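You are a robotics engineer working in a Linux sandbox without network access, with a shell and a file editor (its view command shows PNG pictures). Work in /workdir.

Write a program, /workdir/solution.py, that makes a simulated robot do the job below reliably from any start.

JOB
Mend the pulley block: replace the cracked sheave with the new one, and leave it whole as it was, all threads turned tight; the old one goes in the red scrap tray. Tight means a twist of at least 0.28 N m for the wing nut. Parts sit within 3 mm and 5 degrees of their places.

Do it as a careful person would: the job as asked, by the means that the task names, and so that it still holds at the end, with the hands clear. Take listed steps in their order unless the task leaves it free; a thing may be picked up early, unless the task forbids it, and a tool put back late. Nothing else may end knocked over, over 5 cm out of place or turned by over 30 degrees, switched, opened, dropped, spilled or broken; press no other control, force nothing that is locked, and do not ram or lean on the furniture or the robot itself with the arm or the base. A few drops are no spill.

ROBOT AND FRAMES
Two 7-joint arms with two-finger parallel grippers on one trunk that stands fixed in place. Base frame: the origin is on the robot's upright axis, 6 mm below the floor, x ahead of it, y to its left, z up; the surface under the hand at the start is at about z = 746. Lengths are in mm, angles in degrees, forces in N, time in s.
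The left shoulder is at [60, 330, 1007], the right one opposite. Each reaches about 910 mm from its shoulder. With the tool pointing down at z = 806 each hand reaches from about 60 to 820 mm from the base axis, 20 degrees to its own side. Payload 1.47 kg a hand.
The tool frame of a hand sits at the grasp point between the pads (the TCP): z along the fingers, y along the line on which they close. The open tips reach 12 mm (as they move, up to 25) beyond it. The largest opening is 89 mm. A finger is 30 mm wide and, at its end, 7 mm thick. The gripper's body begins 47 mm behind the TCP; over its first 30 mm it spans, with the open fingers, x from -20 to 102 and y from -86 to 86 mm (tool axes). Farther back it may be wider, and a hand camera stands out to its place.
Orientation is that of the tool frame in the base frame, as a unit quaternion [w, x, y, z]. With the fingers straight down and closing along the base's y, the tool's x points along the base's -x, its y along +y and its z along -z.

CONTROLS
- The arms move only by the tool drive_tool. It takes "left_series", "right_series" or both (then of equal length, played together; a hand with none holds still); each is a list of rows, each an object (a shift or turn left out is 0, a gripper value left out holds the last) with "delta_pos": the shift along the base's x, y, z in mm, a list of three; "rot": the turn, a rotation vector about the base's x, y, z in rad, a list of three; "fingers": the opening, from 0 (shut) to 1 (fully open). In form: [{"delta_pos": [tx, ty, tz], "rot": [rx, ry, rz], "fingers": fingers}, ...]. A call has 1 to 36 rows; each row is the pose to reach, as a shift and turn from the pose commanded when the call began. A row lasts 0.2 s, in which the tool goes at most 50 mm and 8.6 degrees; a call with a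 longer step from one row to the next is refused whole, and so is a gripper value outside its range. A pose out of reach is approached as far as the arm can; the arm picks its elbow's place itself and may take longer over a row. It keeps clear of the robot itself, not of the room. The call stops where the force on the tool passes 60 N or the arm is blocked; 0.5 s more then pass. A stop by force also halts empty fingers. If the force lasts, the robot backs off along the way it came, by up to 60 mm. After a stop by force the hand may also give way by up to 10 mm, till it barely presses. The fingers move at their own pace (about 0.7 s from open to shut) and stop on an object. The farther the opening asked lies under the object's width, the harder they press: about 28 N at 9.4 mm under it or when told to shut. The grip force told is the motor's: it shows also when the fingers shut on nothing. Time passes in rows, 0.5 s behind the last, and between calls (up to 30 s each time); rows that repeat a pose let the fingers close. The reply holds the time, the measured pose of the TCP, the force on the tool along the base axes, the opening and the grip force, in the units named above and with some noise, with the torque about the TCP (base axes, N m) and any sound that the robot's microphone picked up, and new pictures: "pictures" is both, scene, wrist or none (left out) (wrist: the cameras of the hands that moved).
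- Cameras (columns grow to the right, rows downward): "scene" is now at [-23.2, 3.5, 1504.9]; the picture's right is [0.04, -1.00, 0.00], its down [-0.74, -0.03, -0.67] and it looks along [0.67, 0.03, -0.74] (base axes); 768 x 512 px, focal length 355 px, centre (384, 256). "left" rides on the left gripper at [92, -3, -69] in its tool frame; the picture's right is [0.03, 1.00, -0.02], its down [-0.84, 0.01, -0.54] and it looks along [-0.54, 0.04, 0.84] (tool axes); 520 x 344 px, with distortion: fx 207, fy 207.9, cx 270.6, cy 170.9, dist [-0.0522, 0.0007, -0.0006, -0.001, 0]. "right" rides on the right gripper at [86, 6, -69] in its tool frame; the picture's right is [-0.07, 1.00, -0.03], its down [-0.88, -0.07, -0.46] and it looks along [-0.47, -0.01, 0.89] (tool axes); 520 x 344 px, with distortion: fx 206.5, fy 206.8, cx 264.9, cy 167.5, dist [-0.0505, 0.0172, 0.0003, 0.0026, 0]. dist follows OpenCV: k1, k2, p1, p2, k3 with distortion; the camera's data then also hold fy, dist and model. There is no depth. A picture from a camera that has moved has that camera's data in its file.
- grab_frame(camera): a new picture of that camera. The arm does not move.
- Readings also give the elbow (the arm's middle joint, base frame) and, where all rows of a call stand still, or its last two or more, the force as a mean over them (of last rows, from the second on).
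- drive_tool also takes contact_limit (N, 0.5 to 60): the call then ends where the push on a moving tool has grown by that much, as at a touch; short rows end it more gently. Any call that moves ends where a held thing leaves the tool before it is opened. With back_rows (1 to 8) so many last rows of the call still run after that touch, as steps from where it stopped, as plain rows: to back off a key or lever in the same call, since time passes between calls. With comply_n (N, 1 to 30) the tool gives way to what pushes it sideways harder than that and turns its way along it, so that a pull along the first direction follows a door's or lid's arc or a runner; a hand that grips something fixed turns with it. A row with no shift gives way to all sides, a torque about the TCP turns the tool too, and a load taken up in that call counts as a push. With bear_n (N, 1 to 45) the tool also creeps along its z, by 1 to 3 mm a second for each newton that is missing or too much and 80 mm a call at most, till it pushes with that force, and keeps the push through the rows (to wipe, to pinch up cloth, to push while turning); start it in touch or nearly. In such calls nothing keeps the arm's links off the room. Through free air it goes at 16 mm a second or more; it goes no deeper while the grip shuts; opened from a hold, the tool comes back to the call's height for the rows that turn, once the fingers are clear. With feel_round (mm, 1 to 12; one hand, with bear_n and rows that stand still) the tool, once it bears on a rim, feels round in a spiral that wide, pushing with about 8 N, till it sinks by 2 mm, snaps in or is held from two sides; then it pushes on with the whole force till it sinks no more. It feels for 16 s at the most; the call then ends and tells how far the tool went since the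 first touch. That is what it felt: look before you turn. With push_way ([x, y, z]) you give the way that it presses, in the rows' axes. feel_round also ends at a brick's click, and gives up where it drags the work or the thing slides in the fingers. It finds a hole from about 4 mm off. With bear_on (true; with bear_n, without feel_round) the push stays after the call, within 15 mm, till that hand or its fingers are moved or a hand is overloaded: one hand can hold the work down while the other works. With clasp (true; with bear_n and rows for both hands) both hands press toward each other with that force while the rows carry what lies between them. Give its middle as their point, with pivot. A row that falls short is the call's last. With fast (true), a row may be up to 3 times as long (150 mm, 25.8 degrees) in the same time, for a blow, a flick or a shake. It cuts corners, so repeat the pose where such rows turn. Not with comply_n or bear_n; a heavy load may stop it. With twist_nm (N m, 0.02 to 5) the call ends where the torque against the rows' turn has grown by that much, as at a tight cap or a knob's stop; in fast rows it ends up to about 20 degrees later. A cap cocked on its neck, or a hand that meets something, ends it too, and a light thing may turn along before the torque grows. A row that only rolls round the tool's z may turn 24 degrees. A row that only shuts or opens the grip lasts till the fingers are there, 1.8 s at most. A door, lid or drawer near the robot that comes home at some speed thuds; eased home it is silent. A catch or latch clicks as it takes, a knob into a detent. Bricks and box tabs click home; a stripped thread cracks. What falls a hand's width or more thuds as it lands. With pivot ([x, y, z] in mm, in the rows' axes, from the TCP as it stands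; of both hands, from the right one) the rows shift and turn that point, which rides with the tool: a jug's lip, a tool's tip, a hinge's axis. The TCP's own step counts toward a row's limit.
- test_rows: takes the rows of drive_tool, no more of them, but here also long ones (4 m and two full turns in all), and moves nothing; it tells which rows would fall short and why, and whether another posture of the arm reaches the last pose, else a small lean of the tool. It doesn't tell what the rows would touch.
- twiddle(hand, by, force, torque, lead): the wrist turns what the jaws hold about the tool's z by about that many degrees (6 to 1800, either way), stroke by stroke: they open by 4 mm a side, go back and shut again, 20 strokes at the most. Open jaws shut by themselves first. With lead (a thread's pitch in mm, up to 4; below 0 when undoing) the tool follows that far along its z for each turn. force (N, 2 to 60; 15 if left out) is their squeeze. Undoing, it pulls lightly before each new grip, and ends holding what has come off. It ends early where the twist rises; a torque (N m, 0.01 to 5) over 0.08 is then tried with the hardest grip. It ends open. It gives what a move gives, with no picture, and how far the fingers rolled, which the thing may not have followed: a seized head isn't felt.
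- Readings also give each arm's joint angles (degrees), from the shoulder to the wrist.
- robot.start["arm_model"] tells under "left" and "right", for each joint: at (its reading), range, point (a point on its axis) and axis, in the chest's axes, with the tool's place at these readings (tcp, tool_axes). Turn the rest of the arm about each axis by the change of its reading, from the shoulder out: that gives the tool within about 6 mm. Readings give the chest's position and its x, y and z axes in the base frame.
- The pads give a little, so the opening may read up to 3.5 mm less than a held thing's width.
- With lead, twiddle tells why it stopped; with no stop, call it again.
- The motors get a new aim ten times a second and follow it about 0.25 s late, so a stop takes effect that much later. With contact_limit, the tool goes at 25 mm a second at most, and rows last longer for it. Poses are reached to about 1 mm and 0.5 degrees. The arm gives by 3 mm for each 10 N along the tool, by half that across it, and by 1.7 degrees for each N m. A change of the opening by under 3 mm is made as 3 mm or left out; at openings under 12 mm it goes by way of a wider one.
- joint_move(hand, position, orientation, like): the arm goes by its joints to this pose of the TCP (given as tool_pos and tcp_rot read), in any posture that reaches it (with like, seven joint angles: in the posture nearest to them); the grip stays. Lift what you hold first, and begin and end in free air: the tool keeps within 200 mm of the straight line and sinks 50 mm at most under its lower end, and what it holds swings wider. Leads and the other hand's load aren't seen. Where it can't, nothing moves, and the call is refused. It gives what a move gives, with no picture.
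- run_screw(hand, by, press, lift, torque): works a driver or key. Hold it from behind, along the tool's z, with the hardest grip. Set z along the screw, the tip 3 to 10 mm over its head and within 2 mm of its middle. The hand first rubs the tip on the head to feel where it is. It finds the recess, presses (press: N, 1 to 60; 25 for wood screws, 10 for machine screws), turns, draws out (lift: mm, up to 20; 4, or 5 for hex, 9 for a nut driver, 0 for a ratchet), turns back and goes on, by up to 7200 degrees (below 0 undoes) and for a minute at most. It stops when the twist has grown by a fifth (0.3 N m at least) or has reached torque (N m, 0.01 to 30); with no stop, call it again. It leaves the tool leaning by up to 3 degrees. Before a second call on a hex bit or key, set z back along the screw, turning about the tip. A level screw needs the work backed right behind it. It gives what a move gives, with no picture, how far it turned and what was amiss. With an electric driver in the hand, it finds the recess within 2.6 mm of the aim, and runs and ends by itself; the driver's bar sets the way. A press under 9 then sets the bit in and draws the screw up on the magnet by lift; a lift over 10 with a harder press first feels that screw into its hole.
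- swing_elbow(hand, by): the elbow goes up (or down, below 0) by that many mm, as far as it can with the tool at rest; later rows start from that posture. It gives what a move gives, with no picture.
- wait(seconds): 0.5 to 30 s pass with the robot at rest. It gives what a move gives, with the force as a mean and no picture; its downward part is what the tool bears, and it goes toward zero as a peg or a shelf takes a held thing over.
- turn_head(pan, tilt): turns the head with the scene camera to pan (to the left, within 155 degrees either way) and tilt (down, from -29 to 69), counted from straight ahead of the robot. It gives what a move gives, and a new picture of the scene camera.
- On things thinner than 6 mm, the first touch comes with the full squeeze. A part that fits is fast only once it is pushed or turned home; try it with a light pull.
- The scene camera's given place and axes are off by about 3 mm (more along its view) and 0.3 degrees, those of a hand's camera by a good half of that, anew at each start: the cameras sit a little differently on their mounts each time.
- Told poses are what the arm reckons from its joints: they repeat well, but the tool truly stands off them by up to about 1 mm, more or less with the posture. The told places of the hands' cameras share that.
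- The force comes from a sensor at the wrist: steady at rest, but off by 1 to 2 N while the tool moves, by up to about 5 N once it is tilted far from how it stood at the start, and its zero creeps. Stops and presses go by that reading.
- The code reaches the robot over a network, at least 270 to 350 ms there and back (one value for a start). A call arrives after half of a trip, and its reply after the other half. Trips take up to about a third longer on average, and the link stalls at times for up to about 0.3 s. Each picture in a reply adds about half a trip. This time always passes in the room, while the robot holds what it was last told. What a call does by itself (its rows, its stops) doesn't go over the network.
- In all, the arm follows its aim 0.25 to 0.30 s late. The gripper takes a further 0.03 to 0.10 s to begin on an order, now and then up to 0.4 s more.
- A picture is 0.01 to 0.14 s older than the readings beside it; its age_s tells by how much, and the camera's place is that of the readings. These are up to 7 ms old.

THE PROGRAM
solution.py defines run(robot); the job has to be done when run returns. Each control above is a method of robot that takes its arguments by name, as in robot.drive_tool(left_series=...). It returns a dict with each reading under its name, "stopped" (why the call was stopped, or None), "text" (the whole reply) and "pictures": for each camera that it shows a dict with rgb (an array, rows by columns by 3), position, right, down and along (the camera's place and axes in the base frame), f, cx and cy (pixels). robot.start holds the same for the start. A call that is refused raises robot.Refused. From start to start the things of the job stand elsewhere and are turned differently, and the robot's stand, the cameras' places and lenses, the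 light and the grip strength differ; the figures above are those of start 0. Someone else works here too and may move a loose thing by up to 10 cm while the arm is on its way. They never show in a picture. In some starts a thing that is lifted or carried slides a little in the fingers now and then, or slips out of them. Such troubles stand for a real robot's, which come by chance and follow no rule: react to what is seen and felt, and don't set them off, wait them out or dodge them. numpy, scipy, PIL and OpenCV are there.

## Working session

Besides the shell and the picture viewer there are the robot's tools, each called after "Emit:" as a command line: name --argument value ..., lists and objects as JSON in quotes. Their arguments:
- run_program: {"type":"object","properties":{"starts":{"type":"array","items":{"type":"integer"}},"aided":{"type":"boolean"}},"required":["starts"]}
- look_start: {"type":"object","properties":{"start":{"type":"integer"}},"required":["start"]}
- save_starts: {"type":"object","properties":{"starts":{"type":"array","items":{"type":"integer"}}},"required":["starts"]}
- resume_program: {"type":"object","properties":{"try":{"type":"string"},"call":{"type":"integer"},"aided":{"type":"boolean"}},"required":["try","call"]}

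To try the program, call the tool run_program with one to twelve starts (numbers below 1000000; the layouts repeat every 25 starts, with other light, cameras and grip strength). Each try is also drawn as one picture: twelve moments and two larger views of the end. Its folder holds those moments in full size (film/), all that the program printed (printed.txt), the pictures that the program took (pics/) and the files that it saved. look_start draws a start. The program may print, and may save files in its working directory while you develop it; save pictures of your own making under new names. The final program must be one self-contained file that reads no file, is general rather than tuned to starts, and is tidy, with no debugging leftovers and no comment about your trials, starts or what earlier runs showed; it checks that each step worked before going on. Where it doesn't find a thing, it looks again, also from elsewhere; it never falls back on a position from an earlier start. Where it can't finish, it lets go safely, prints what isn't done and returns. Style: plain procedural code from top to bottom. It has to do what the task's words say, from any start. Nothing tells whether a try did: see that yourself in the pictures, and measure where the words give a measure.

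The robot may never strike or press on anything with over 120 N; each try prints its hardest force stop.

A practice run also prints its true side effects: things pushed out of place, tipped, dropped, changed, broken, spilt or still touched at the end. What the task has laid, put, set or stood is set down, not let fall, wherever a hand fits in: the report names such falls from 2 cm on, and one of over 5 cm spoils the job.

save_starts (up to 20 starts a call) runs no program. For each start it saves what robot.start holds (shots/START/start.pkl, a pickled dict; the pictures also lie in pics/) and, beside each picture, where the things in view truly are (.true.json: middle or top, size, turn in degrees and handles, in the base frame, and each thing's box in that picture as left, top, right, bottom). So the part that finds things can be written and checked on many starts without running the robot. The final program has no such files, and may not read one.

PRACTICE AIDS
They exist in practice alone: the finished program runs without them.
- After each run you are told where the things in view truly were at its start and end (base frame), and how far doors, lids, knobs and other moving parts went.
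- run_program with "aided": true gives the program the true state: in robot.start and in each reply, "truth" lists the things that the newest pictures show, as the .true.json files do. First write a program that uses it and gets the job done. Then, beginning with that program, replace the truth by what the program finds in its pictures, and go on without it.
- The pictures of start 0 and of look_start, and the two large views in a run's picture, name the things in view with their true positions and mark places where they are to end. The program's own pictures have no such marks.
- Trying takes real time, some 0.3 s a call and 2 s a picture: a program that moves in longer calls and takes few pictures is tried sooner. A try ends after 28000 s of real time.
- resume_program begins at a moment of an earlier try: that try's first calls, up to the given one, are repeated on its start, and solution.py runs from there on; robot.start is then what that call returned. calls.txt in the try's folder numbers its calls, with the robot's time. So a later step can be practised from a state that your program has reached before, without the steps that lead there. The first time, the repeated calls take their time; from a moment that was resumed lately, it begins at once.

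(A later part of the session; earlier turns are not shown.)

```bash
cd /workdir && sed -n 1,520p solution.py
```

```text
"""Mend the pulley block: take it apart, swap the cracked sheave for the new one, and screw it together again.

A pose is [x, y, z, yaw, lean about x, lean about y] in mm and degrees. A thing's pose is that of the middle of its foot,
with its length along x; a hand's pose is that of its grasp point, with the fingers down when the lean is zero.
"""
import contextlib
import functools
import math

import cv2
import numpy as np
from scipy.spatial import ConvexHull, KDTree
from scipy.spatial.transform import Rotation

UP = np.array([0.0, 0.0, 1.0])
FINGERS_DOWN = np.diag([-1.0, 1.0, -1.0])
SIDE = {'left': 1, 'right': -1}
OTHER = {'left': 'right', 'right': 'left'}
SHOULDER = {hand: np.array([60.0, 330 * side, 1007]) for hand, side in SIDE.items()}
HOME_JOINTS = [-22, 13, 0, 92, 0, 75, -112]
MOUNT_SPREAD = np.array([2, 2, 3, 0.2, 0.2, 0.2])
OPEN = 89           # widest opening of the fingers
NUT_FREE = 53       # opening in which the fingers pass round a nut's wings
NUT_SLOT = 8        # opening that drives the wings but leaves them some play
PITCH = 1.25
TIGHT = 0.5         # N m; the job asks for 0.28 at least
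ABOVE_STUDS = 105   # height over the table at which a part is clear of the studs
ABOVE_PARTS = 35    # and clear of what lies on the table

readings = {}       # the robot's newest readings
aims = {}           # commanded pose of each hand
gaps = {}           # commanded opening of each hand
held = {}           # what a hand holds: its name, the hand's pose on it, and its points in the hand's frame
mounts = {}         # correction of each measured hand camera
blocks = {}         # the block's pose as each of these hands has measured it
room = {}           # the block's pose, and maps of the table
parts = {}          # each loose thing: its kind, its seat in the block, and where, how and at what pose it lies now


class Setback(Exception):
    """A step went wrong; it may work when tried again."""


# ---------------------------------------------------------------- poses

def make_pose(point, yaw=0.0, lean=(0.0, 0.0)):
    return np.array([*point, yaw, *lean], float)


def turn(x=0.0, y=0.0, z=0.0):
    """Rotation matrix of a rotation vector in degrees."""
    return cv2.Rodrigues(np.radians([float(x), float(y), float(z)]))[0]


def axes_of(pose):
    return turn(pose[4], pose[5]) @ turn(z=pose[3])


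def pose_of(point, axes, yaw_near=0.0):
    """Pose with these axes; of the yaws that fit, the one nearest to yaw_near."""
    hinge = np.cross(UP, axes[:, 2])
    lean = hinge / max(np.linalg.norm(hinge), 1e-9) * math.degrees(math.acos(np.clip(axes[2, 2], -1, 1)))
    flat = turn(*-lean) @ axes
    return make_pose(point, nearest_yaw(math.degrees(math.atan2(flat[1, 0], flat[0, 0])), yaw_near, 360), lean[:2])


def nearest_yaw(yaw, near, period=180):
    return yaw + period * round((near - yaw) / period)


def placed(points, pose):
    """Points given in a pose's own frame, in the base frame."""
    return np.asarray(points, float) @ axes_of(pose).T + pose[:3]


def within(points, pose):
    """Points given in the base frame, in a pose's own frame."""
    return (np.asarray(points, float) - pose[:3]) @ axes_of(pose)


def lean_of(pose):
    return float(np.linalg.norm(pose[4:]))


def raised(pose, height):
    return pose + [0, 0, height, 0, 0, 0]


def shifted(pose, offset):
    """The pose moved along its own axes."""
    return make_pose(placed(offset, pose), pose[3], pose[4:])


# ---------------------------------------------------------------- shapes: lists of convex bodies

def body(corners):
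    """Convex body with its face planes and short pieces of its edges (middle, run, normals of both faces)."""
    corners = np.array(corners, float)
    hull = ConvexHull(corners)
    spacing = max(1.5, np.ptp(corners, axis=0).max() / 40)
    pieces = []
    for i, (triangle, neighbours) in enumerate(zip(hull.simplices, hull.neighbors)):
        for k, j in enumerate(neighbours):
            first, second = hull.equations[[i, j], :3]
            if j > i and first @ second < 0.9999:
                a, b = corners[np.delete(triangle, k)]
                count = max(1, round(np.linalg.norm(b - a) / spacing))
                pieces += [[a + (b - a) * (n + 0.5) / count, (b - a) / count, first, second] for n in range(count)]
    return {'corners': corners, 'planes': np.unique(hull.equations.round(6), axis=0), 'edges': np.array(pieces)}


def prism(outline, low, high):
    return body([(x, y, z) for x, y in outline for z in (low, high)])


def box(xs, ys, zs):
    return prism([(x, y) for x in xs for y in ys], *zs)


def circle(radius, x=0.0, y=0.0, corners=24):
    return [(x + radius * math.cos(a), y + radius * math.sin(a)) for a in np.arange(corners) * 2 * math.pi / corners]


def lathed(*profile):
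    return body([(x, y, z) for radius, z in profile for x, y in circle(radius, corners=36)])


def hole(radius, z, x=0.0, y=0.0):
    """A bore shows as a circle on the face around it."""
    return prism(circle(radius, x, y, 16), z - 0.05, z)


def stacked(shape, height):
    return [body(part['corners'] + height * UP) for part in shape]


def corners_of(shape):
    return np.vstack([part['corners'] for part in shape])


def points_on(shape):
    return np.vstack([corners_of(shape)] + [part['edges'][::3, 0] for part in shape])


STUD_X = 57.0
ENDS = (1, -1)
CHEEK_END = [(x, y) for x, y in circle(29, 51, corners=12) if x > 50]
CHEEK_OUTLINE = [(end * x, y) for end in ENDS for x, y in CHEEK_END]
SPACER_OUTLINE = [(x, side * y) for x, y in ((38.3, 24.3), (64.2, 24.2), (74.6, 14), (78.3, 0)) for side in ENDS]


def spacers(low):
    return [prism([(end * x, y) for x, y in SPACER_OUTLINE], low, low + 18) for end in ENDS]


JIG = ([box((-110, 110), (-55, 55), (0, 12))]
       + [box((end * 37, end * 72), (side * 30.5, side * 45), (12, 22)) for end in ENDS for side in ENDS]
       + [box((end * 82, end * 98), (-19.5, 19.5), (12, 22)) for end in ENDS]
       + [hole(3.5, 12.5, end * 95, side * 40) for end in ENDS for side in ENDS])
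HOOK_CHEEK = ([prism(CHEEK_OUTLINE, 12, 26), prism(circle(6, corners=12), 26, 89)] + spacers(26)
              + [prism(circle(4, end * STUD_X, corners=12), 44, 98) for end in ENDS])
HOOK_LINE = [(-80, 0), (-101, 0), (-116, 18), (-130, 22), (-143, 18), (-152, 5), (-150, -9), (-142, -19), (-134, -21)]
HOOK = [prism(circle(4.3, *a, 6) + circle(4.3, *b, 6), 32, 38) for a, b in zip(HOOK_LINE, HOOK_LINE[1:])]
TOP_CHEEK = ([prism(CHEEK_OUTLINE, 0, 14), hole(6.8, 0), hole(6.8, 14)]
             + [hole(4.8, z, end * STUD_X) for end in ENDS for z in (0, 14)])
MIDDLE_CHEEK = ([prism(CHEEK_OUTLINE, 0, 10), hole(6.8, 0), hole(6.8, 10)] + spacers(10)
                + [hole(4.8, z, end * STUD_X) for end in ENDS for z in (0, 28)])
SHEAVE = [lathed((26.1, 0), (17, 8)), lathed((17, 8), (26.1, 16)), hole(6.4, 0), hole(6.4, 16)]
WING = [(7, 1), (17.2, 7.2), (21.5, 15), (21.1, 23.2), (14, 24), (7.4, 10.7)]
NUT = ([lathed((8.7, 0), (9.5, 10.7)), hole(4.3, 10.7)]
       + [body([(end * x, y, z) for x, z in WING for y in (-1.9, 1.9)]) for end in ENDS])
TRAY = ([box((-60, 60), (-50, 50), (0, 3.5))] + [box((-60, 60), (end * 47, end * 50), (0, 30)) for end in ENDS]
        + [box((end * 57, end * 60), (-50, 50), (0, 30)) for end in ENDS])
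LEVELS = {'lower sheave': 26, 'middle cheek': 44, 'upper sheave': 54, 'top cheek': 72, 'nut': 86}
WHOLE_BLOCK = (JIG + HOOK_CHEEK + stacked(SHEAVE, 26) + stacked(MIDDLE_CHEEK, 44) + stacked(SHEAVE, 54)
               + stacked(TOP_CHEEK, 72))


def rest(shape, period, width=0, tips=0, contrast=0.35):
    """One way in which a thing can lie: the turn after which it looks the same (0 if it is round), its width between
    the fingers, the height for their tips, and how much warmer in colour it is than the table."""
    return {'shape': shape, 'period': period, 'width': width, 'tips': tips, 'contrast': contrast, 'toppled': None}


def toppled(shape, axes, middle, *how):
    """The rest of a shape that is turned over by these axes, with the point at the height middle over the origin."""
    foot = -middle * axes[:, 2]
    foot[2] = -np.min(corners_of(shape) @ axes[2])
    return dict(rest([body(part['corners'] @ axes.T + foot) for part in shape], *how), toppled=(foot, axes))


RESTS = {
    'nut': [rest(NUT, 180, 4, 14.5)] + [toppled(NUT, turn(y=tilt) @ turn(z=roll), 17, 360, 42, 0)
                                        for tilt, roll in ((90, 70), (90, 110), (118, 90))],
    'sheave': [rest(SHEAVE, 0, 51, 2.5), toppled(SHEAVE, turn(x=90), 8, 180, 16, 28)],
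    'top cheek': [rest(TOP_CHEEK, 180, 58, 3), toppled(TOP_CHEEK, turn(x=90), 7, 180, 14, 40)],
    'middle cheek': [rest(MIDDLE_CHEEK, 180, 58, 2.5), toppled(MIDDLE_CHEEK, turn(x=90), 5, 360, 10, 40),
                     toppled(MIDDLE_CHEEK, turn(x=180), 0, 180, 58, 14)],
    'tray': [rest(TRAY, 180, contrast=1.3)],
}


def finger_reach(gap):
    """How far the finger tips stand out beyond the grasp point; they swing on links as they close."""
    return math.sqrt(55 ** 2 - (gap / 2 - 8.9) ** 2) - 30


def gripper_shape(gap):
    """Fingers, their links and the palm, in the frame of the hand's pose."""
    tip, pad = -finger_reach(gap), gap / 2
    finger = [(pad, tip), (pad + 7, tip), (pad, tip + 45), (pad + 16, tip + 45)]
    link = [(pad + 3, tip + 34), (pad + 18, tip + 38), (pad + 24, tip + 56), (12, 70), (66, 55), (66, 70)]
    return ([body([(x, side * y, z) for x in (-15.5, 15.5) for y, z in profile])
             for profile in (finger, link) for side in ENDS] + [box((-24, 24), (-52, 52), (45, 75))])


@functools.lru_cache(None)
def gripper_points(gap):
    """Points that mark the room which the hand takes up, with its camera and wrist."""
    camera = [(x, y, 47) for x in range(-116, -20, 12) for y in range(-28, 29, 14)]
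    palm = [(x, y * (0.75 + gap / 356), 47) for x in (-20, 0, 20) for y in range(-84, 85, 12)]
    wrist = [(x, y, z) for radius, z in ((50, 77), (60, 120), (90, 160), (125, 200), (125, 260)) for x, y in circle(radius)]
    return np.vstack([points_on(gripper_shape(gap)), camera, palm, wrist])


# ---------------------------------------------------------------- pictures

def make_view(picture, mount=np.zeros(6)):
    """A picture prepared for matching, with its camera corrected by mount (shift and turn in the camera's axes)."""
    left, _, right = np.linalg.svd(np.array([picture['right'], picture['down'], picture['along']], float))
    rgb = cv2.GaussianBlur(picture['rgb'].astype(np.float32), (0, 0), 0.7)
    tones = np.sqrt(rgb + 10)
    tones = np.dstack([tones.mean(2), 1.5 * (tones[..., 0] - tones[..., 1]), tones[..., 1] - tones[..., 2]])
    view = {'rgb': rgb, 'warmth': np.log((rgb[..., 0] + 6) / (0.6 * rgb[..., 1] + 0.4 * rgb[..., 2] + 6)),
            'slopes': [cv2.Scharr(tones, -1, 1, 0) / 32, cv2.Scharr(tones, -1, 0, 1) / 32],
            'place': np.array(picture['position'], float), 'axes': left @ right,
            'focus': np.array([picture['f'], picture.get('fy', picture['f'])]),
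            'centre': np.array([picture['cx'], picture['cy']]), 'lens': picture.get('dist', np.zeros(5)), 'hiders': []}
    return remounted(view, mount)


def remounted(view, mount):
    return dict(view, place=view['place'] + mount[:3] @ view['axes'], axes=turn(*mount[3:]) @ view['axes'])


def project(view, points):
    """Pixels of base-frame points; far outside the picture for points that the camera cannot see."""
    ahead = (points - view['place']) @ view['axes'].T
    x, y = np.moveaxis(np.clip(ahead[..., :2] / np.maximum(ahead[..., 2:], 1e-3), -9, 9), -1, 0)
    k1, k2, p1, p2, k3 = view['lens']
    r2 = np.minimum(x * x + y * y, 3.5)
    radial = 1 + r2 * (k1 + r2 * (k2 + r2 * k3))
    bent = [x * radial + 2 * p1 * x * y + p2 * (r2 + 2 * x * x), y * radial + p1 * (r2 + 2 * y * y) + 2 * p2 * x * y]
    return np.stack(bent, -1) * view['focus'] + view['centre']


def sample(image, pixels):
    """Values of an image on a two-dimensional array of pixels."""
    return cv2.remap(image, pixels.astype(np.float32), None, cv2.INTER_LINEAR, borderMode=cv2.BORDER_REPLICATE)


def in_picture(view, pixels):
    return np.all((pixels > 3) & (pixels < np.array(view['rgb'].shape[1::-1]) - 4), -1)


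def hidden(points, eye, shape):
    """Which points have one of the shape's bodies between them and the eye."""
    result = np.zeros(len(points), bool)
    for part in shape:
        normals, offsets = part['planes'][:, :3], part['planes'][:, 3] + 0.3
        here, there = points @ normals.T + offsets, normals @ eye + offsets
        crossing = here / (here - there + 1e-9)
        enters = np.where(here > there, crossing, 0).max(1)
        result |= np.maximum(enters, 0) < np.where(here < there, crossing, 1).min(1)
    return result


def visible_edges(view, shape, pose):
    """Outlines and creases that the camera should see: points on the shape, pixels, normals, lengths in pixels."""
    points, runs, first, second = np.vstack([part['edges'] for part in shape]).transpose(1, 0, 2)
    eye = within(view['place'], pose)
    first_faces, second_faces = (np.sum((eye - points) * normal, 1) > 0 for normal in (first, second))
    shown = (first_faces != second_faces) | (first_faces & (np.sum(first * second, 1) < 0.3))
    points, runs = points[shown], runs[shown]
    pixels = project(view, placed(points, pose))
    shown = in_picture(view, pixels) & ~hidden(points, eye, shape)
    for other, at in view['hiders']:
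        shown &= ~hidden(within(placed(points, pose), at), within(view['place'], at), other)
    points, pixels = points[shown], pixels[shown]
    runs = project(view, placed(points + runs[shown], pose)) - pixels
    lengths = np.linalg.norm(runs, axis=1) + 1e-9
    return points, pixels, runs[:, ::-1] * [1, -1] / lengths[:, None], lengths


def edge_strength(view, pixels, normals, steps):
    """From 0 to 1, how clearly an edge of the expected direction runs at these steps along each normal."""
    where = pixels[:, None] + steps[None, :, None] * normals[:, None]
    dx, dy = (sample(slope, where) for slope in view['slopes'])
    nx, ny = normals[:, 0, None, None], normals[:, 1, None, None]
    across, along = np.linalg.norm(dx * nx + dy * ny, axis=2), np.linalg.norm(dy * nx - dx * ny, axis=2)
    clear = np.maximum(across - 1.5 * along, 0)
    return across, clear / (clear + 0.12)


def fit(views, shape, pose, spread, mount_spread=np.zeros(6), widths=(4, 3, 2, 1.5, 1, 1, 1)):
    """Pull the shape's edges onto those in the pictures. The spreads say how far the pose and the camera's mount
    may be off. Gives the pose, the mount's correction, and from 0 to 1 how well the edges are matched."""
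    scale, change, match = np.concatenate([spread, mount_spread]), np.zeros(12), 0.0
    free = np.flatnonzero(scale)
    for width in widths:
        steps = np.arange(-2 * width - 0.5, 2 * width + 0.6, 0.25)
        normal, pull = np.eye(len(free)), -change[free] / scale[free]
        matched = total = 0.0
        for view in views:
            seen = remounted(view, change[6:])
            points, pixels, normals, lengths = visible_edges(seen, shape, pose + change[:6])
            if len(points) < 10:
                continue
            across, strength = edge_strength(seen, pixels, normals, steps)
            across = cv2.GaussianBlur(across, (9, 1), 2)
            crest = (across >= np.roll(across, 1, 1)) & (across > np.roll(across, -1, 1))
            merit = strength * crest * np.exp(-0.5 * (steps / width) ** 2)
            weights = merit.max(1) ** 2 * lengths / 4
            nudges = change + 0.01 * np.eye(12)[free]
            slopes = np.array([np.sum((project(remounted(view, n[6:]), placed(points, pose + n[:6])) - pixels) * normals, 1)
                               for n in nudges]) * scale[free, None] / 0.01
            normal += (slopes * weights) @ slopes.T
            pull += (slopes * weights) @ steps[merit.argmax(1)]
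            matched, total = matched + merit.max(1) @ lengths, total + lengths.sum()
        change[free] += np.linalg.solve(normal, pull) * scale[free]
        match = matched / max(total, 1e-9)
    return pose + change[:6], change[6:], match


def paint(image, outlines, value=1):
    """Fill the convex hull of each set of pixels."""
    for pixels in outlines:
        cv2.fillConvexPoly(image, cv2.convexHull(np.round(pixels * 8).astype(np.int32)), value, cv2.LINE_8, 3)
    return image


def silhouette(view, things):
    """Mask of the picture that these shapes at these poses cover."""
    return paint(np.zeros(view['warmth'].shape, np.float32),
                 [project(view, placed(part['corners'], pose)) for shape, pose in things for part in shape])


def level_grid(centre, cells, cell):
    """Points of a level square grid, with x along its columns and y along its rows."""
    steps = np.arange(-cells, cells + 1) * cell
    return np.dstack([*np.meshgrid(steps, steps), np.zeros((len(steps),) * 2)]) + centre


def search(view, shape, near, radius, yaws, contrast=0.35, count=4):
    """Likely poses of a shape that is warmer in colour than its surroundings, each with its score from 0 to 1."""
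    corners = corners_of(shape)
    centre = near[:3] + UP * corners[:, 2].max() / 2
    eye = view['place'] - centre
    cell = max(np.abs(corners).max() / 40, radius / 200, 1.0)
    cells = math.ceil(2.5 * np.abs(corners).max() / cell)
    grid = level_grid(centre, math.ceil(radius / cell) + cells, cell)
    pixels = project(view, grid)
    covered = cv2.dilate(silhouette(view, view['hiders']), np.ones((3, 3)))
    known = in_picture(view, pixels) & (sample(covered, pixels) < 0.5)
    if not known.any():
        return []
    warmth = sample(view['warmth'], pixels)
    signs = known * (np.clip((warmth - np.percentile(warmth[known], 25)) / contrast, 0, 1) - 0.5).astype(np.float32)
    scores = []
    for yaw in yaws:
        spatial = [placed(part['corners'], make_pose(near[:3] - centre, yaw)) for part in shape]
        flat = [(eye + (points - eye) * eye[2] / (eye[2] - points[:, 2:]))[:, :2] / cell + cells for points in spatial]
        inside = paint(np.zeros((2 * cells + 1,) * 2, np.float32), flat)
        around = cv2.dilate(inside, cv2.getStructuringElement(cv2.MORPH_ELLIPSE, (11, 11))) - inside
        scores.append(cv2.filter2D(signs, -1, inside / inside.sum() - around / around.sum()))
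    best, best_yaw = np.max(scores, 0), np.asarray(yaws)[np.argmax(scores, 0)]
    best[np.linalg.norm(grid - centre, axis=2) > radius] = -1
    found = []
    while len(found) < count and best.max() > 0.2:
        at = np.unravel_index(best.argmax(), best.shape)
        found.append((make_pose([*grid[at][:2], near[2]], best_yaw[at]), float(best[at])))
        best[np.linalg.norm(grid - grid[at], axis=2) < 30] = -1
    return found


# ---------------------------------------------------------------- map of the table

MAP_CENTRE = np.array([620.0, 0.0])
MAP_CELL = 2
MAP_CELLS = 300


def map_cells(points):
    return (np.asarray(points)[..., :2] - MAP_CENTRE) / MAP_CELL + MAP_CELLS


def read_map(image, points):
    columns, rows = np.moveaxis(np.clip(np.round(map_cells(points)), 0, 2 * MAP_CELLS).astype(int), -1, 0)
    return image[rows, columns]


def disc(radius):
    return cv2.getStructuringElement(cv2.MORPH_ELLIPSE, (2 * round(radius / MAP_CELL) + 1,) * 2)


def things(but=None):
    """Shapes and poses of all that is known to lie on the table."""
    lying = [part for name, part in parts.items() if name != but and part['where'] not in ('hand', 'lost')]
    return [(JIG + HOOK_CHEEK + HOOK, room['block'])] + [(part['rest']['shape'], part['pose']) for part in lying]


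def map_table(view):
    """Note where the scene view shows bare table, and where other things stand on it."""
    pixels = project(view, level_grid([*MAP_CENTRE, room['block'][2]], MAP_CELLS, MAP_CELL))
    warmth = sample(cv2.medianBlur(view['warmth'], 5), pixels)
    known = sample(cv2.dilate(silhouette(view, things()), np.ones((9, 9))), pixels) > 0.5
    table = (warmth < np.percentile(warmth, 30) + 0.2) & in_picture(view, pixels)
    _, labels, sizes, _ = cv2.connectedComponentsWithStats(cv2.morphologyEx(table.astype(np.uint8), cv2.MORPH_OPEN, disc(10)))
    top = paint(np.zeros(table.shape, np.uint8), [np.argwhere(labels == 1 + sizes[1:, 4].argmax())[:, ::-1]])
    others = cv2.morphologyEx(top * ~table * ~known, cv2.MORPH_OPEN, disc(28))
    room['others'], room['bare'] = others, top * (others == 0)


def height_map(but=None):
    """Height of the highest thing over each cell; things that are no part of the job count as tall."""
    image = room['block'][2] + 150 * room['others'].astype(np.float32)
    bodies = [placed(part['corners'], pose) for shape, pose in things(but) for part in shape]
    for corners in sorted(bodies, key=lambda corners: corners[:, 2].max()):
        paint(image, [map_cells(corners)], corners[:, 2].max())
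    return image


def headroom(heights, points, pose):
    """How far these points, which ride with the pose, stay above the map."""
    points = placed(points, pose)
    return float(np.min(points[:, 2] - read_map(heights, points)))


def widened_maps(but=None):
    """The height map with ever wider margins round all things."""
    heights = height_map(but)
    return [cv2.dilate(heights, disc(margin)) for margin in (2, 6, 12, 20)]


def crowding(maps, points, pose):
    """A cost for how close these points come to other things."""
    overlaps = np.array([max(0.0, -headroom(heights, points, pose)) for heights in maps])
    return (overlaps > 0) @ [400, 90, 40, 20] + 10 * overlaps[0]


# ---------------------------------------------------------------- parts that have fallen on other things

def clues(view, centre):
    """Where a view shows something other than table and, for eight directions, edges that no known thing accounts for."""
    unexplained = np.ones(view['warmth'].shape, np.float32)
    for shape, pose in view['hiders']:
        _, pixels, normals, lengths = visible_edges(view, shape, pose)
        halves = normals[:, ::-1] * [1, -1] * lengths[:, None] / 2
        cv2.polylines(unexplained, np.round(np.stack([pixels - halves, pixels + halves], 1)).astype(np.int32), False, 0, 3)
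    dx, dy = view['slopes']
    across = [np.linalg.norm(dy * math.cos(a) - dx * math.sin(a), axis=2) for a in np.arange(8) * math.pi / 8]
    clear = [np.maximum(across[i] - 1.5 * across[i - 4], 0) * unexplained for i in range(8)]
    table = np.percentile(sample(view['warmth'], project(view, level_grid(centre, 20, 10))), 20)
    return {'edges': [image / (image + 0.3) for image in clear], 'filled': view['warmth'] > table + 0.25}


def agreement(views, shape, places, axes, blur):
    """From 0 to 1, how well the shape at each of many poses fits the views' clues, give or take blur pixels."""
    pieces = np.vstack([np.hstack([part['edges'], 0.7 * part['edges'][:, :1] + 0.3 * part['corners'].mean(0)]) for part in shape])
    pieces = pieces[np.sum(pieces[:, 2] * pieces[:, 3], 1) < 0.3]
    lengths = np.cumsum(np.linalg.norm(pieces[:, 1], axis=1))
    pieces = pieces[np.searchsorted(lengths, np.linspace(0, lengths[-1], 100, endpoint=False))]
    middles, runs, first, second, inner = pieces.transpose(1, 0, 2)
    points = [local @ axes.transpose(0, 2, 1) + places[:, None] for local in (middles, middles + runs, inner[::4])]
    scores = []
    for view in views:
        edges = np.array([cv2.GaussianBlur(cv2.dilate(image, np.ones((blur, blur))), (0, 0), blur / 2) for image in view['edges']])
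        pixels, ends, insides = (project(view, spatial) for spatial in points)
        directions = np.round(np.arctan2(*(ends - pixels).T[::-1]) * 8 / math.pi).astype(int) % 8
        cells, inner_cells = (tuple(np.clip(p + 0.5, 0, np.array(edges.shape[:0:-1]) - 1).astype(int).T[::-1]) for p in (pixels, insides))
        eyes = np.einsum('ni,nij->jn', view['place'] - places, axes)
        shown = np.any([normals @ eyes > np.sum(normals * middles, 1)[:, None] for normals in (first, second)], 0)
        scores.append(np.sum(edges[(directions, *cells)] * shown, 0) / (shown.sum(0) + 1) * view['filled'][inner_cells].mean(0) ** 2)
    return np.mean(scores, 0)


def dropped(shape, trials, heights):
    """Places and axes of the shape when it is lowered onto the height map at each of many poses."""
    axes = (Rotation.from_rotvec(np.radians(trials[:, [4, 5, 3]]) * [1, 1, 0]) * Rotation.from_rotvec(np.radians(trials[:, 3:4]) * UP)).as_matrix()
    points = points_on(shape)
    points = np.vstack([points, points * [1, 0.4, 1]])
    points = points[np.unique(np.round(points / (np.ptp(points) / 14)), axis=0, return_index=True)[1]]
    spatial = points @ axes.transpose(0, 2, 1) + trials[:, None, :3]
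    return trials[:, :3] + np.max(read_map(heights, spatial) - spatial[..., 2], 1)[:, None] * UP, axes


def likely_falls(views, way, centre, radius, heights):
    """Poses on top of the height map that fit the views best: scatter many, and scatter again round the best ones."""
    dice, shape = np.random.default_rng(0), way['shape']
    spots = level_grid(centre, radius // 2, 2).reshape(-1, 3)
    spots[:, 2] = read_map(heights, spots) + np.ptp(corners_of(shape)[:, 2]) / 2
    filled = sum(sample(view['filled'].astype(np.float32), project(view, spots)[None])[0] for view in views)
    trials = np.zeros((20000, 6))
    trials[:, :3] = dice.choice(spots[filled >= min(filled.max(), len(views) - 0.5)], len(trials))
    trials[:, 3] = dice.uniform(0, 360, len(trials))
    trials[:, 4:] = dice.normal(0, 1, (len(trials), 2)) * dice.choice([0, 10, 25], (len(trials), 1))
    for blur, keep, copies in ((7, 150, 40), (5, 80, 50), (5, 40, 60), (3, 20, 80), (3, 6, 0)):
        trials = trials[np.linalg.norm(trials[:, 4:], axis=1) < 55]
        trials[:, :3], axes = dropped(shape, trials, heights)
        trials = trials[np.argsort(-agreement(views, shape, trials[:, :3], axes, blur))]
        kinds = np.round(np.column_stack([trials[:, :2] / 12, trials[:, 3] % max(way['period'], 1) / 30]))
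        trials = trials[np.sort(np.unique(kinds, axis=0, return_index=True)[1])[:keep]]
        scatter = dice.normal(0, blur / 2, (len(trials) * copies, 6)) * [1, 1, 0, 1.5, 2, 2]
        trials = np.vstack([trials, np.repeat(trials, copies, 0) + scatter * dice.uniform(0.2, 1.3, (len(scatter), 1))])
    return trials

# ---------------------------------------------------------------- arms

def measured_pose(hand):
    w, x, y, z = readings[hand + '_tcp_rot']
```

```bash
cd /workdir && sed -n 520,980p solution.py
```

```text
    w, x, y, z = readings[hand + '_tcp_rot']
    axes = Rotation.from_quat([x, y, z, w]).as_matrix() @ FINGERS_DOWN
    return pose_of(readings[hand + '_tool_pos'], axes, SIDE[hand] * (readings[hand + '_joint angles'][6] + 160))


def spare_reach(hand, pose):
    """How much farther the arm could stretch at this pose."""
    axis = axes_of(pose)[:, 2]
    wrist = pose[:3] + 247 * axis - SHOULDER[hand]
    along = wrist @ axis
    return 648.8 - math.hypot(np.linalg.norm(wrist - along * axis) - 76, along)


def nearer_hand(point):
    return max(SIDE, key=lambda hand: spare_reach(hand, make_pose(point[:3])))


def reaching(hand, pose, rise=0):
    """The pose, leaned about the finger pads as much as the arm needs to reach it and to rise from it."""
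    pads = shifted(pose, -18 * UP)
    outward = pose[:2] - SHOULDER[hand][:2]
    hinge = np.array([0, 0, 0, 0, outward[1], -outward[0]]) / np.linalg.norm(outward)
    angle = 0.0
    while angle < 45 and (spare := spare_reach(hand, raised(pose, rise))) < 3:
        angle += min(3.5 - spare, 25) / 5
        pose = shifted(pads + angle * hinge, 18 * UP)
    return pose


def middle_yaw(hand, point):
    """The yaw at the middle of the wrist's range over this point; it turns about 135 degrees either way."""
    x, y = point[:2] - SHOULDER[hand][:2]
    return math.degrees(math.atan2(y, x)) + 158 * SIDE[hand]


def line(start, end, gap, step=45, roll=22.5):
    """Waypoints (pose and opening) from one pose to another, each within a row's limits of the last."""
    change = end - start
    degrees = roll if np.abs(np.delete(change, 3)).max() < 2 else 7.5
    count = max(1, math.ceil(max(np.linalg.norm(change[:3]) / step, np.linalg.norm(change[3:]) / degrees) - 1e-6))
    return [(start + change * (i + 1) / count, gap) for i in range(count)]


def play(robot, hand, way, **options):
    """Drive a hand through waypoints. Tells whether a stop asked for in the options ended it; any other is a setback."""
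    for first in range(0, len(way), 36):
        chunk, back = way[first:first + 36], axes_of(aims[hand]).T
        rows = [{'delta_pos': (pose[:3] - aims[hand][:3]).tolist(), 'fingers': min(1.0, gap / OPEN),
                 'rot': Rotation.from_matrix(axes_of(pose) @ back).as_rotvec().tolist()} for pose, gap in chunk]
        reply = robot.drive_tool(**{hand + '_series': rows}, **options)
        readings.update(reply)
        aims[hand], gaps[hand] = chunk[-1]
        stop, short = reply['stopped'] or '', 'out of reach' in reply['text']
        if stop or short:
            aims[hand] = measured_pose(hand)
        if hand in held and ('left the tool' in stop or reply[hand + '_finger_gap'] < 0.5 * held[hand]['width']):
            release(hand, 'lost')
            raise Setback('it slipped out of the fingers')
        if 'left the tool' in stop and not options:
            return play(robot, hand, line(aims[hand], *way[-1]))
        if short and 'bear_n' not in options and np.abs(aims[hand] - chunk[-1][0]).max() > 3:
            raise Setback(f'the {hand} arm fell short')
        if stop and not options:
            raise Setback(f'the {hand} arm was stopped: {stop}')
        if stop:
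            return True
    return False


def move(robot, hand, pose, gap=None, step=45, **options):
    return play(robot, hand, line(aims[hand], pose, gaps[hand] if gap is None else gap, step), **options)


def set_gap(robot, hand, gap):
    move(robot, hand, aims[hand], gap)


def lower(robot, hand, z, limit=6, step=3):
    """Go straight down to this height, or to a touch; tells whether there was one."""
    return move(robot, hand, raised(aims[hand], z - aims[hand][2]), step=step, contact_limit=limit)


def feel_round(robot, hand, push, radius):
    """Rub the held part round on what it rests on, until its hole finds the pin."""
    play(robot, hand, [(aims[hand], 0)] * 3, bear_n=push, feel_round=radius)
    aims[hand] = measured_pose(hand)


def weigh(robot, hand, rise=0):
    """The downward pull on the hand after it has risen this far."""
    top = raised(aims[hand], rise)
    play(robot, hand, line(aims[hand], top, gaps[hand], 8) + [(top, gaps[hand])] * 3)
    return -readings[hand + '_force'][2]


def hand_points(hand, gap):
    if hand in held:
        return np.vstack([gripper_points(max(gap, held[hand]['width'])), held[hand]['points']])
    return gripper_points(gap)


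def travel(robot, hand, goal, gap=None):
    """Go to a pose: straight up, across just high enough to clear what is on the map, and straight down."""
    gap = gaps[hand] if gap is None else gap
    start = aims[hand]
    route = [start] + [pose for pose, _ in line(start, goal, gap, 20, 8)]
    points, heights = hand_points(hand, gap), cv2.dilate(height_map(), disc(16))
    needed = np.array([pose[2] + 10 - headroom(heights, points, reaching(hand, pose)) for pose in route])
    needed = np.maximum(needed, min(start[2], goal[2]))
    needed[[0, -1]] = np.maximum(needed[[0, -1]], [start[2], goal[2]])
    needed = np.minimum(np.maximum.accumulate(needed), np.maximum.accumulate(needed[::-1])[::-1])
    order = np.arange(len(route))
    levels = np.max(needed - 25 * np.abs(order[:, None] - order), 1)
    way, last = [], start
    for i, pose in enumerate([raised(pose, z - pose[2]) for pose, z in zip(route, levels)] + [goal]):
        pose = reaching(hand, pose)
        if np.abs(pose - last).max() > 0.05 or i == len(route):
            way, last = way + line(last, pose, gap if i else gaps[hand]), pose
    play(robot, hand, way)


def wound_up(hand, limit):
    """Whether the shoulder's two upright joints have turned against each other, toward their ends."""
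    return np.abs(np.subtract(readings[hand + '_joint angles'], HOME_JOINTS)[[0, 2]]).min() > limit


def cramped(hand):
    """Whether a joint is near its end, or the forearm has rolled over."""
    angles = np.array(readings[hand + '_joint angles'])
    return np.abs(angles[:, None] - readings['arm_model'][hand]['range']).min() < 5 or abs(angles[4]) > 130


def home_pose(hand):
    return make_pose([570, 540 * SIDE[hand], 1020], 90 * SIDE[hand])


def unwind(robot, hand):
    """Go home by the joints, into the usual posture."""
    home = home_pose(hand)
    x, y, z, w = Rotation.from_matrix(axes_of(home) @ FINGERS_DOWN).as_quat().tolist()
    readings.update(robot.joint_move(hand=hand, position=home[:3].tolist(), orientation=[w, x, y, z], like=HOME_JOINTS))
    aims[hand] = measured_pose(hand)


def go_home(robot, hand):
    """Take a hand to its own side, out of the other arm's way and the scene camera's view."""
    if np.abs(aims[hand] - home_pose(hand)).max() > 5:
        (travel if 'others' in room else move)(robot, hand, home_pose(hand), OPEN)
    if wound_up(hand, 45) or cramped(hand):
        unwind(robot, hand)


def hold(hand, name, tare):
    """Note that the hand has taken this part; tare is the downward pull that it felt without it."""
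    part, grasp = parts[name], aims[hand]
    held[hand] = {'name': name, 'tare': tare, 'width': readings[hand + '_finger_gap'],
                  'grasp': pose_of(within(grasp[:3], part['pose']), axes_of(part['pose']).T @ axes_of(grasp)),
                  'points': within(placed(points_on(part['rest']['shape']), part['pose']), grasp),
                  'foot': within(part['pose'][:3], grasp)}
    part['where'] = 'hand'


def release(hand, where):
    """Note that the hand's part has left it here."""
    load = held.pop(hand)
    x, y, z = placed(load['foot'], aims[hand])
    z = z if where in ('block', 'tray') else room['block'][2]
    parts[load['name']].update(where=where, pose=make_pose([x, y, z], aims[hand][3] - load['grasp'][3]))


def look(robot, camera):
    view = make_view(robot.grab_frame(camera=camera)['pictures'][camera], mounts.get(camera, np.zeros(6)))
    if camera in SIDE:
        view['hiders'] = [(gripper_shape(readings[camera + '_finger_gap']), measured_pose(camera))]
    if camera in held:
        view['hiders'].append(([body(held[camera]['points'])], measured_pose(camera)))
    return dict(view, camera=camera)


# ---------------------------------------------------------------- finding things

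def best_fit(view, shape, guesses, spread):
    """Of some scored guesses, the fitted pose that agrees best with the view, and its merit from 0 to 1."""
    fits = [(fit([view], shape, guess, spread), score) for guess, score in guesses]
    return max([(pose, match * score) for (pose, _, match), score in fits], key=lambda f: f[1], default=(None, 0.0))


def find_block(robot):
    """The block's rough pose, with the hook at its negative end, and the scene view that shows it."""
    for pan, tilt in ((0, 50), (20, 45), (-20, 45), (0, 60)):
        view = dict(make_view(robot.turn_head(pan=pan, tilt=tilt)['pictures']['scene']), camera='scene')
        guesses = search(view, WHOLE_BLOCK, make_pose([*MAP_CENTRE, 742]), 450, np.arange(-180, 0, 6))
        pose, merit = best_fit(view, WHOLE_BLOCK, guesses, [8, 8, 0, 6, 0, 0])
        if merit > 0.17:
            view['hiders'] = [(WHOLE_BLOCK, pose)]
            hook = [sum(score for _, score in search(view, HOOK, pose, 12, [pose[3] + end], count=1)) for end in (0, 180)]
            return pose + [0, 0, 0, 180 * np.argmax(hook), 0, 0], dict(view, hiders=[])
    raise Setback('the pulley block was not found')


def sight_block(view, rough):
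    """The block's pose in one close view; its height is only known roughly."""
    guesses = [guess for height in (-12, -6, 0, 6, 12)
               for guess in search(view, WHOLE_BLOCK, raised(rough, height), 45, rough[3] + np.arange(-8, 9, 2), count=1)]
    return best_fit(view, WHOLE_BLOCK, guesses, [5, 5, 5, 3, 0, 0])


def measure_block(robot, hand):
    """Measure the block and the hand camera's mount together: three views round the block, and a touch on its top."""
    rough = room['block']
    corner = max(([15 * end, 19 * side, LEVELS['nut']] for end in ENDS for side in ENDS),
                 key=lambda point: spare_reach(hand, make_pose(placed(point, rough))))
    over = placed(corner, rough) + 95 * UP
    views = []
    for roll in (-90, 0, 90):
        move(robot, hand, reaching(hand, make_pose(over, middle_yaw(hand, over) + roll * SIDE[hand])), OPEN)
        views.append(look(robot, hand))
    sightings = [pose for pose, merit in (sight_block(view, rough) for view in views) if merit > 0.3] or [rough]
    starts = sightings + [np.mean(sightings, 0)]
    pose, mount, match = max((fit(views, WHOLE_BLOCK, start, [5, 5, 5, 3, 0, 0], MOUNT_SPREAD,
                                  (6, 5, 4, 4, 3, 3, 2, 2, 1.5, 1, 1, 1)) for start in starts), key=lambda f: f[2])
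    if match < 0.4:
        raise Setback('the pulley block could not be measured')
    top = placed(corner, pose)
    probe = reaching(hand, make_pose(top + finger_reach(0) * UP, nearest_yaw(pose[3], middle_yaw(hand, top))), 20)
    move(robot, hand, reaching(hand, raised(probe, 60)), 0)
    move(robot, hand, raised(probe, 14))
    touched = lower(robot, hand, probe[2] - 12, limit=3, step=1)
    error = placed(corners_of(gripper_shape(0)), measured_pose(hand))[:, 2].min() - top[2]
    move(robot, hand, reaching(hand, raised(probe, 60)))
    if not touched or error > 10:
        raise Setback('the top of the block was not felt where it was seen')
    mount[:3] += np.mean([view['axes'] @ UP for view in views], 0) * error
    blocks[hand], mounts[hand] = raised(pose, error), mount


def seat_pose(name, camera=None):
    return shifted(blocks.get(camera, room['block']), parts[name]['seat'])


def block_hand(name):
    """The hand that works at this part's seat."""
    return max(blocks, key=lambda hand: spare_reach(hand, make_pose(seat_pose(name)[:3])))


def tone(view, points):
    """How bright and warm the colour is at these points."""
    return float(np.median(sample(view['warmth'] + np.log(view['rgb'][..., 0] + 1), project(view, points)[None])))


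def sheave_tone(view, pose):
    """Tone of a sheave's face; the cracked one is dark grey, and sound ones are brass."""
    return tone(view, placed([(x, y, 16) for radius in (14, 20) for x, y in circle(radius)], pose))


def spot_on_block(views, name):
    """The part's pose at some height on its stud or on the axle, and how well the views agree."""
    part, seat = parts[name], seat_pose(name, views[0]['camera'])
    if part['kind'] == 'nut':
        guesses = [seat + [0, 0, height, yaw, 0, 0] for height in (0, 4, 8) for yaw in range(-90, 90, 15)]
        spread = [0.5, 0.5, 2, 10, 0, 0]
    else:
        guesses, spread = [raised(seat, height) for height in range(0, 100 - part['seat'][2], 4)], [1, 1, 1, 0, 0, 0]
    fits = [fit(views, RESTS[part['kind']][0]['shape'], guess, spread, widths=(2, 1.5, 1, 1))[::2] for guess in guesses]
    return max(fits, key=lambda f: f[1])


def is_twin(name, pose):
    """Whether another part of the same kind is known to lie at this pose."""
    return any(other != name and part['kind'] == parts[name]['kind'] and part['where'] not in ('hand', 'lost')
               and np.linalg.norm((part['pose'] - pose)[:3]) < 14 for other, part in parts.items())


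def note_place(part, where, way, pose):
    """Note how a part was seen to lie; of the yaws that look alike, keep the one nearest to its last."""
    pose[3] = nearest_yaw(pose[3], part['pose'][3], way['period'] or 360)
    part.update(where=where, rest=way, pose=pose)


def spot(view, name, near, radius):
    """Look for a part in its seat or flat on the table, and note where and how it lies. Tells whether it was seen."""
    part = parts[name]
    view = dict(view, hiders=view['hiders'] + things(name))
    table = blocks.get(view['camera'], room['block'])[2]
    if part['where'] == 'block':
        part['pose'], match = spot_on_block([view], name)
        return match > 0.38
    found = []
    for way in RESTS[part['kind']]:
        yaws = np.arange(0, max(way['period'], 1), 10)
        for guess, score in search(view, way['shape'], make_pose([*near[:2], table]), radius, yaws, way['contrast']):
            pose, _, match = fit([view], way['shape'], guess, [4, 4, 0, 6 if way['period'] else 0, 0, 0])
            if match > 0.38 and match * score > 0.2 and not is_twin(name, pose):
                found.append((match * score - np.linalg.norm(pose[:2] - near[:2]) / 2000, way, pose))
    if found:
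        _, way, pose = max(found, key=lambda f: f[0])
        note_place(part, 'table', way, pose)
    return bool(found)


def spot_fallen(views, name, near, radius):
    """Look for a part that may lie askew or on other things, in several views. Tells whether it was seen."""
    part, hand, heights = parts[name], views[0]['camera'], height_map(name)
    centre = np.append(near[:2], blocks.get(hand, room['block'])[2])
    views = [dict(view, hiders=view['hiders'] + things(name)) for view in views]
    views = [dict(view, **clues(view, centre)) for view in views]
    upright = RESTS[part['kind']][0]
    guesses = [(way, guess) for way in RESTS[part['kind']] for guess in likely_falls(views, way, centre, radius, heights)]
    if part['seat'] is not None:
        guesses.append((upright, spot_on_block(views, name)[0]))
    found = []
    for way, guess in guesses:
        pose, _, match = fit(views, way['shape'], guess, [3, 3, 3, 6, 6, 6], MOUNT_SPREAD * (0.2 if hand in mounts else 1))
        merit = match * agreement(views, way['shape'], pose[None, :3], axes_of(pose)[None], 3)[0]
        if match > 0.4 and merit > 0.12 and lean_of(pose) < 58 and not is_twin(name, pose):
            found.append((merit * (1 - lean_of(pose) / 500), way, pose))
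    if not found:
        return False
    _, way, pose = max(found, key=lambda f: f[0])
    rise = placed(corners_of(way['shape']), pose)[:, 2].max() - corners_of(way['shape'])[:, 2].max() - centre[2]
    if part['seat'] is not None and way is upright and np.all(np.abs(pose - seat_pose(name, hand))[[0, 1, 4, 5]] < [3, 3, 9, 9]):
        where = 'block'
    elif part['kind'] == 'sheave' and in_tray(pose) and rise < 9:
        where = 'tray'
    else:
        where = 'table' if rise < 6.5 or name == 'tray' else 'askew'
    note_place(part, where, way, pose)
    return True


def in_tray(pose):
    return bool(np.all(np.abs(within(pose[:3], parts['tray']['pose'])[:2]) < [36, 26]))


def look_round(robot, name, point, radius):
    """Look for a part from three sides of a point on the table."""
    hand = max(SIDE, key=lambda hand: min(spare_reach(hand, make_pose([*point[:2], 800])), 0) + 20 * (hand in mounts)
               - np.linalg.norm(aims[hand][:2] - point[:2]) / 100)
    go_home(robot, OTHER[hand])
    middle, views = middle_yaw(hand, point), []
    for roll in np.array([-110, 0, 110]) * (1 if aims[hand][3] < middle else -1):
        travel(robot, hand, make_pose([*point[:2], room['block'][2] + 165], middle + roll), OPEN)
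        views.append(look(robot, hand))
    return spot_fallen(views, name, point, radius) or any(spot(view, name, point, 2 * radius) for view in views)


def hunt(robot, name):
    """Find a lost part: round its last place, then with the scene camera, then all round the block."""
    part = parts[name]
    if look_round(robot, name, part['pose'], 110):
        return
    for hand in SIDE:
        go_home(robot, hand)
    last, places = part['pose'], list(placed([(0, -130, 0), (-120, 0, 0), (120, 0, 0), (0, 50, 0)], room['block']))
    if spot(look(robot, 'scene'), name, MAP_CENTRE, 560):
        places.insert(0, part['pose'])
        part.update(where='lost', pose=last)
    if not any(look_round(robot, name, point, 130) for point in places):
        raise Setback('it was not found')


def survey(robot):
    """Find and measure the block, find the tray and the new sheave, and map the table."""
    for hand in SIDE:
        go_home(robot, hand)
    room['block'], scene = find_block(robot)
    needed = {nearer_hand(placed([end * STUD_X, 0, 0], room['block'])) for end in ENDS}
    for hand in sorted(needed, key=lambda hand: spare_reach(hand, room['block'])):
        go_home(robot, OTHER[hand])
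        mounts.pop(hand, None)
        measure_block(robot, hand)
        room['block'] = blocks[hand]
    seats = {'hook-end nut': ('nut', [-STUD_X, 0, LEVELS['nut']]), 'tail-end nut': ('nut', [STUD_X, 0, LEVELS['nut']])}
    seats.update({name: (name if name in RESTS else 'sheave', [0, 0, z]) for name, z in LEVELS.items() if name != 'nut'})
    for name, (kind, seat) in seats.items():
        parts[name] = {'kind': kind, 'seat': seat, 'where': 'block', 'rest': RESTS[kind][0], 'pose': shifted(room['block'], seat), 'failed': []}
    for name, kind in (('tray', 'tray'), ('new sheave', 'sheave')):
        parts[name] = {'kind': kind, 'seat': None, 'where': 'lost', 'rest': RESTS[kind][0], 'pose': room['block'], 'failed': []}
        spot(scene, name, MAP_CENTRE, 560)
    map_table(scene)
    for name in ('tray', 'new sheave'):
        if parts[name]['where'] == 'lost':
            hunt(robot, name)


# ---------------------------------------------------------------- picking up and setting down

def grasp_height(way):
    return way['tips'] + finger_reach(way['width'])


def seat_yaw(hand, seat):
    return nearest_yaw(seat[3], middle_yaw(hand, seat) - 30 * SIDE[hand])


def seat_grasp(hand, name):
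    """Hand pose for holding a part in its seat, leaned if need be so that it can go straight up from there."""
    seat, way = seat_pose(name, hand), RESTS[parts[name]['kind']][0]
    pose = make_pose(seat[:3] + grasp_height(way) * UP, seat_yaw(hand, seat))
    return reaching(hand, pose, ABOVE_STUDS - parts[name]['seat'][2])


def is_square(way, grasp):
    """Whether a grasp, given in the part's frame, holds it just as it must be held over its seat."""
    crooked = abs(nearest_yaw(grasp[3], 0)) if way['period'] else 0
    return (not way['toppled'] and lean_of(grasp) < 1.5 and crooked < 3
            and np.linalg.norm(grasp[:3] - grasp_height(way) * UP) < 2.5)


def can_pass(way, grasp):
    """Whether a grasp on a toppled part leaves its upper side free for the other hand."""
    return bool(way['toppled']) and max(abs(nearest_yaw(grasp[3], 0, way['period'])), lean_of(grasp)) < 8


def grasp_options(hand, part):
    """Poses of the point between the finger tips from which a part might be taken, each with a cost for being awkward."""
    at, way = part['pose'], part['rest']
    middle = middle_yaw(hand, at)
    for spin in range(0, 360, 90 if way['period'] else 10):
        for along in (0, -32, 32) if 'cheek' in part['kind'] else (0,):
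            for follow in (0, 0.5, 1) if lean_of(at) > 4 else (0,):
                for tip in (0, -12, 12, -25, 25, -40, 40):
                    frame = make_pose(placed([along, 0, way['tips'] + 5], at), at[3] + spin, follow * at[4:])
                    pose = pose_of(placed(-5 * UP, frame), axes_of(frame) @ turn(y=tip), middle)
                    across = axes_of(at).T @ axes_of(pose)[:, 1]
                    skew = math.hypot(across[0] * bool(way['period']), across[2])
                    if abs(pose[3] - middle) < 125 and lean_of(pose) < 50:
                        cost = 150 * skew + 2 * abs(tip) + abs(along) + abs(pose[3] - 90 * SIDE[hand]) / 4
                        yield shifted(pose, [-0.3 * tip, 0, 0]), cost


def plan_grasp(hand, name):
    """The best hand pose for taking a part, and the opening with which to go there."""
    part = parts[name]
    at, way = part['pose'], part['rest']
    if part['where'] == 'block':
        height = at[2] - seat_pose(name, hand)[2]
        return raised(seat_grasp(hand, name), height * (height > 2.5)), way['width'] + 18
    maps, outline, plans = widened_maps(name), placed(points_on(way['shape']), at), []
    usual_yaw = seat_yaw(hand, room['block']) - room['block'][3]
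    for tips, cost in grasp_options(hand, part):
        points = within(outline, tips)
        width = 2 * np.abs(points[(np.abs(points[:, 0]) < 16) & (points[:, 2] > 0), 1]).max(initial=0)
        if width > 70:
            continue
        nominal = shifted(tips, finger_reach(width) * UP)
        leaned = reaching(hand, nominal, 60)
        for slack, sink in ((22, 0), (10, 0), (10, 6)) if part['where'] != 'table' else ((22, 0), (12, 0)):
            gap = round(width + slack)
            fingers = gripper_points(gap) - (finger_reach(width) - finger_reach(gap)) * UP
            pose = raised(leaned, max(-sink, 0.3 - headroom(maps[0], fingers, leaned)))
            points = within(outline, pose) + finger_reach(width) * UP
            bite = min(points[(np.abs(points[:, 0]) < 15) & (side * points[:, 1] > 0.4 * width), 2].max(initial=-9) for side in ENDS)
            grasp = pose_of(within(pose[:3], at), axes_of(at).T @ axes_of(pose))
            tried = sum(np.abs(pose - other).max() < 15 for other in part['failed'])
            end_for_end = 'cheek' in name and abs(nearest_yaw(grasp[3] - usual_yaw, 0, 360)) > 90
            plans.append((cost + crowding(maps, fingers, pose) + 15 * max(0, 6 - bite) ** 2 + 3 * lean_of(leaned - nominal)
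                          + 150 * tried + 100 * end_for_end - 3 * slack - 120 * is_square(way, grasp) - 220 * can_pass(way, grasp),
                          pose, gap))
    if not plans:
        raise Setback('there is no way to take it')
```

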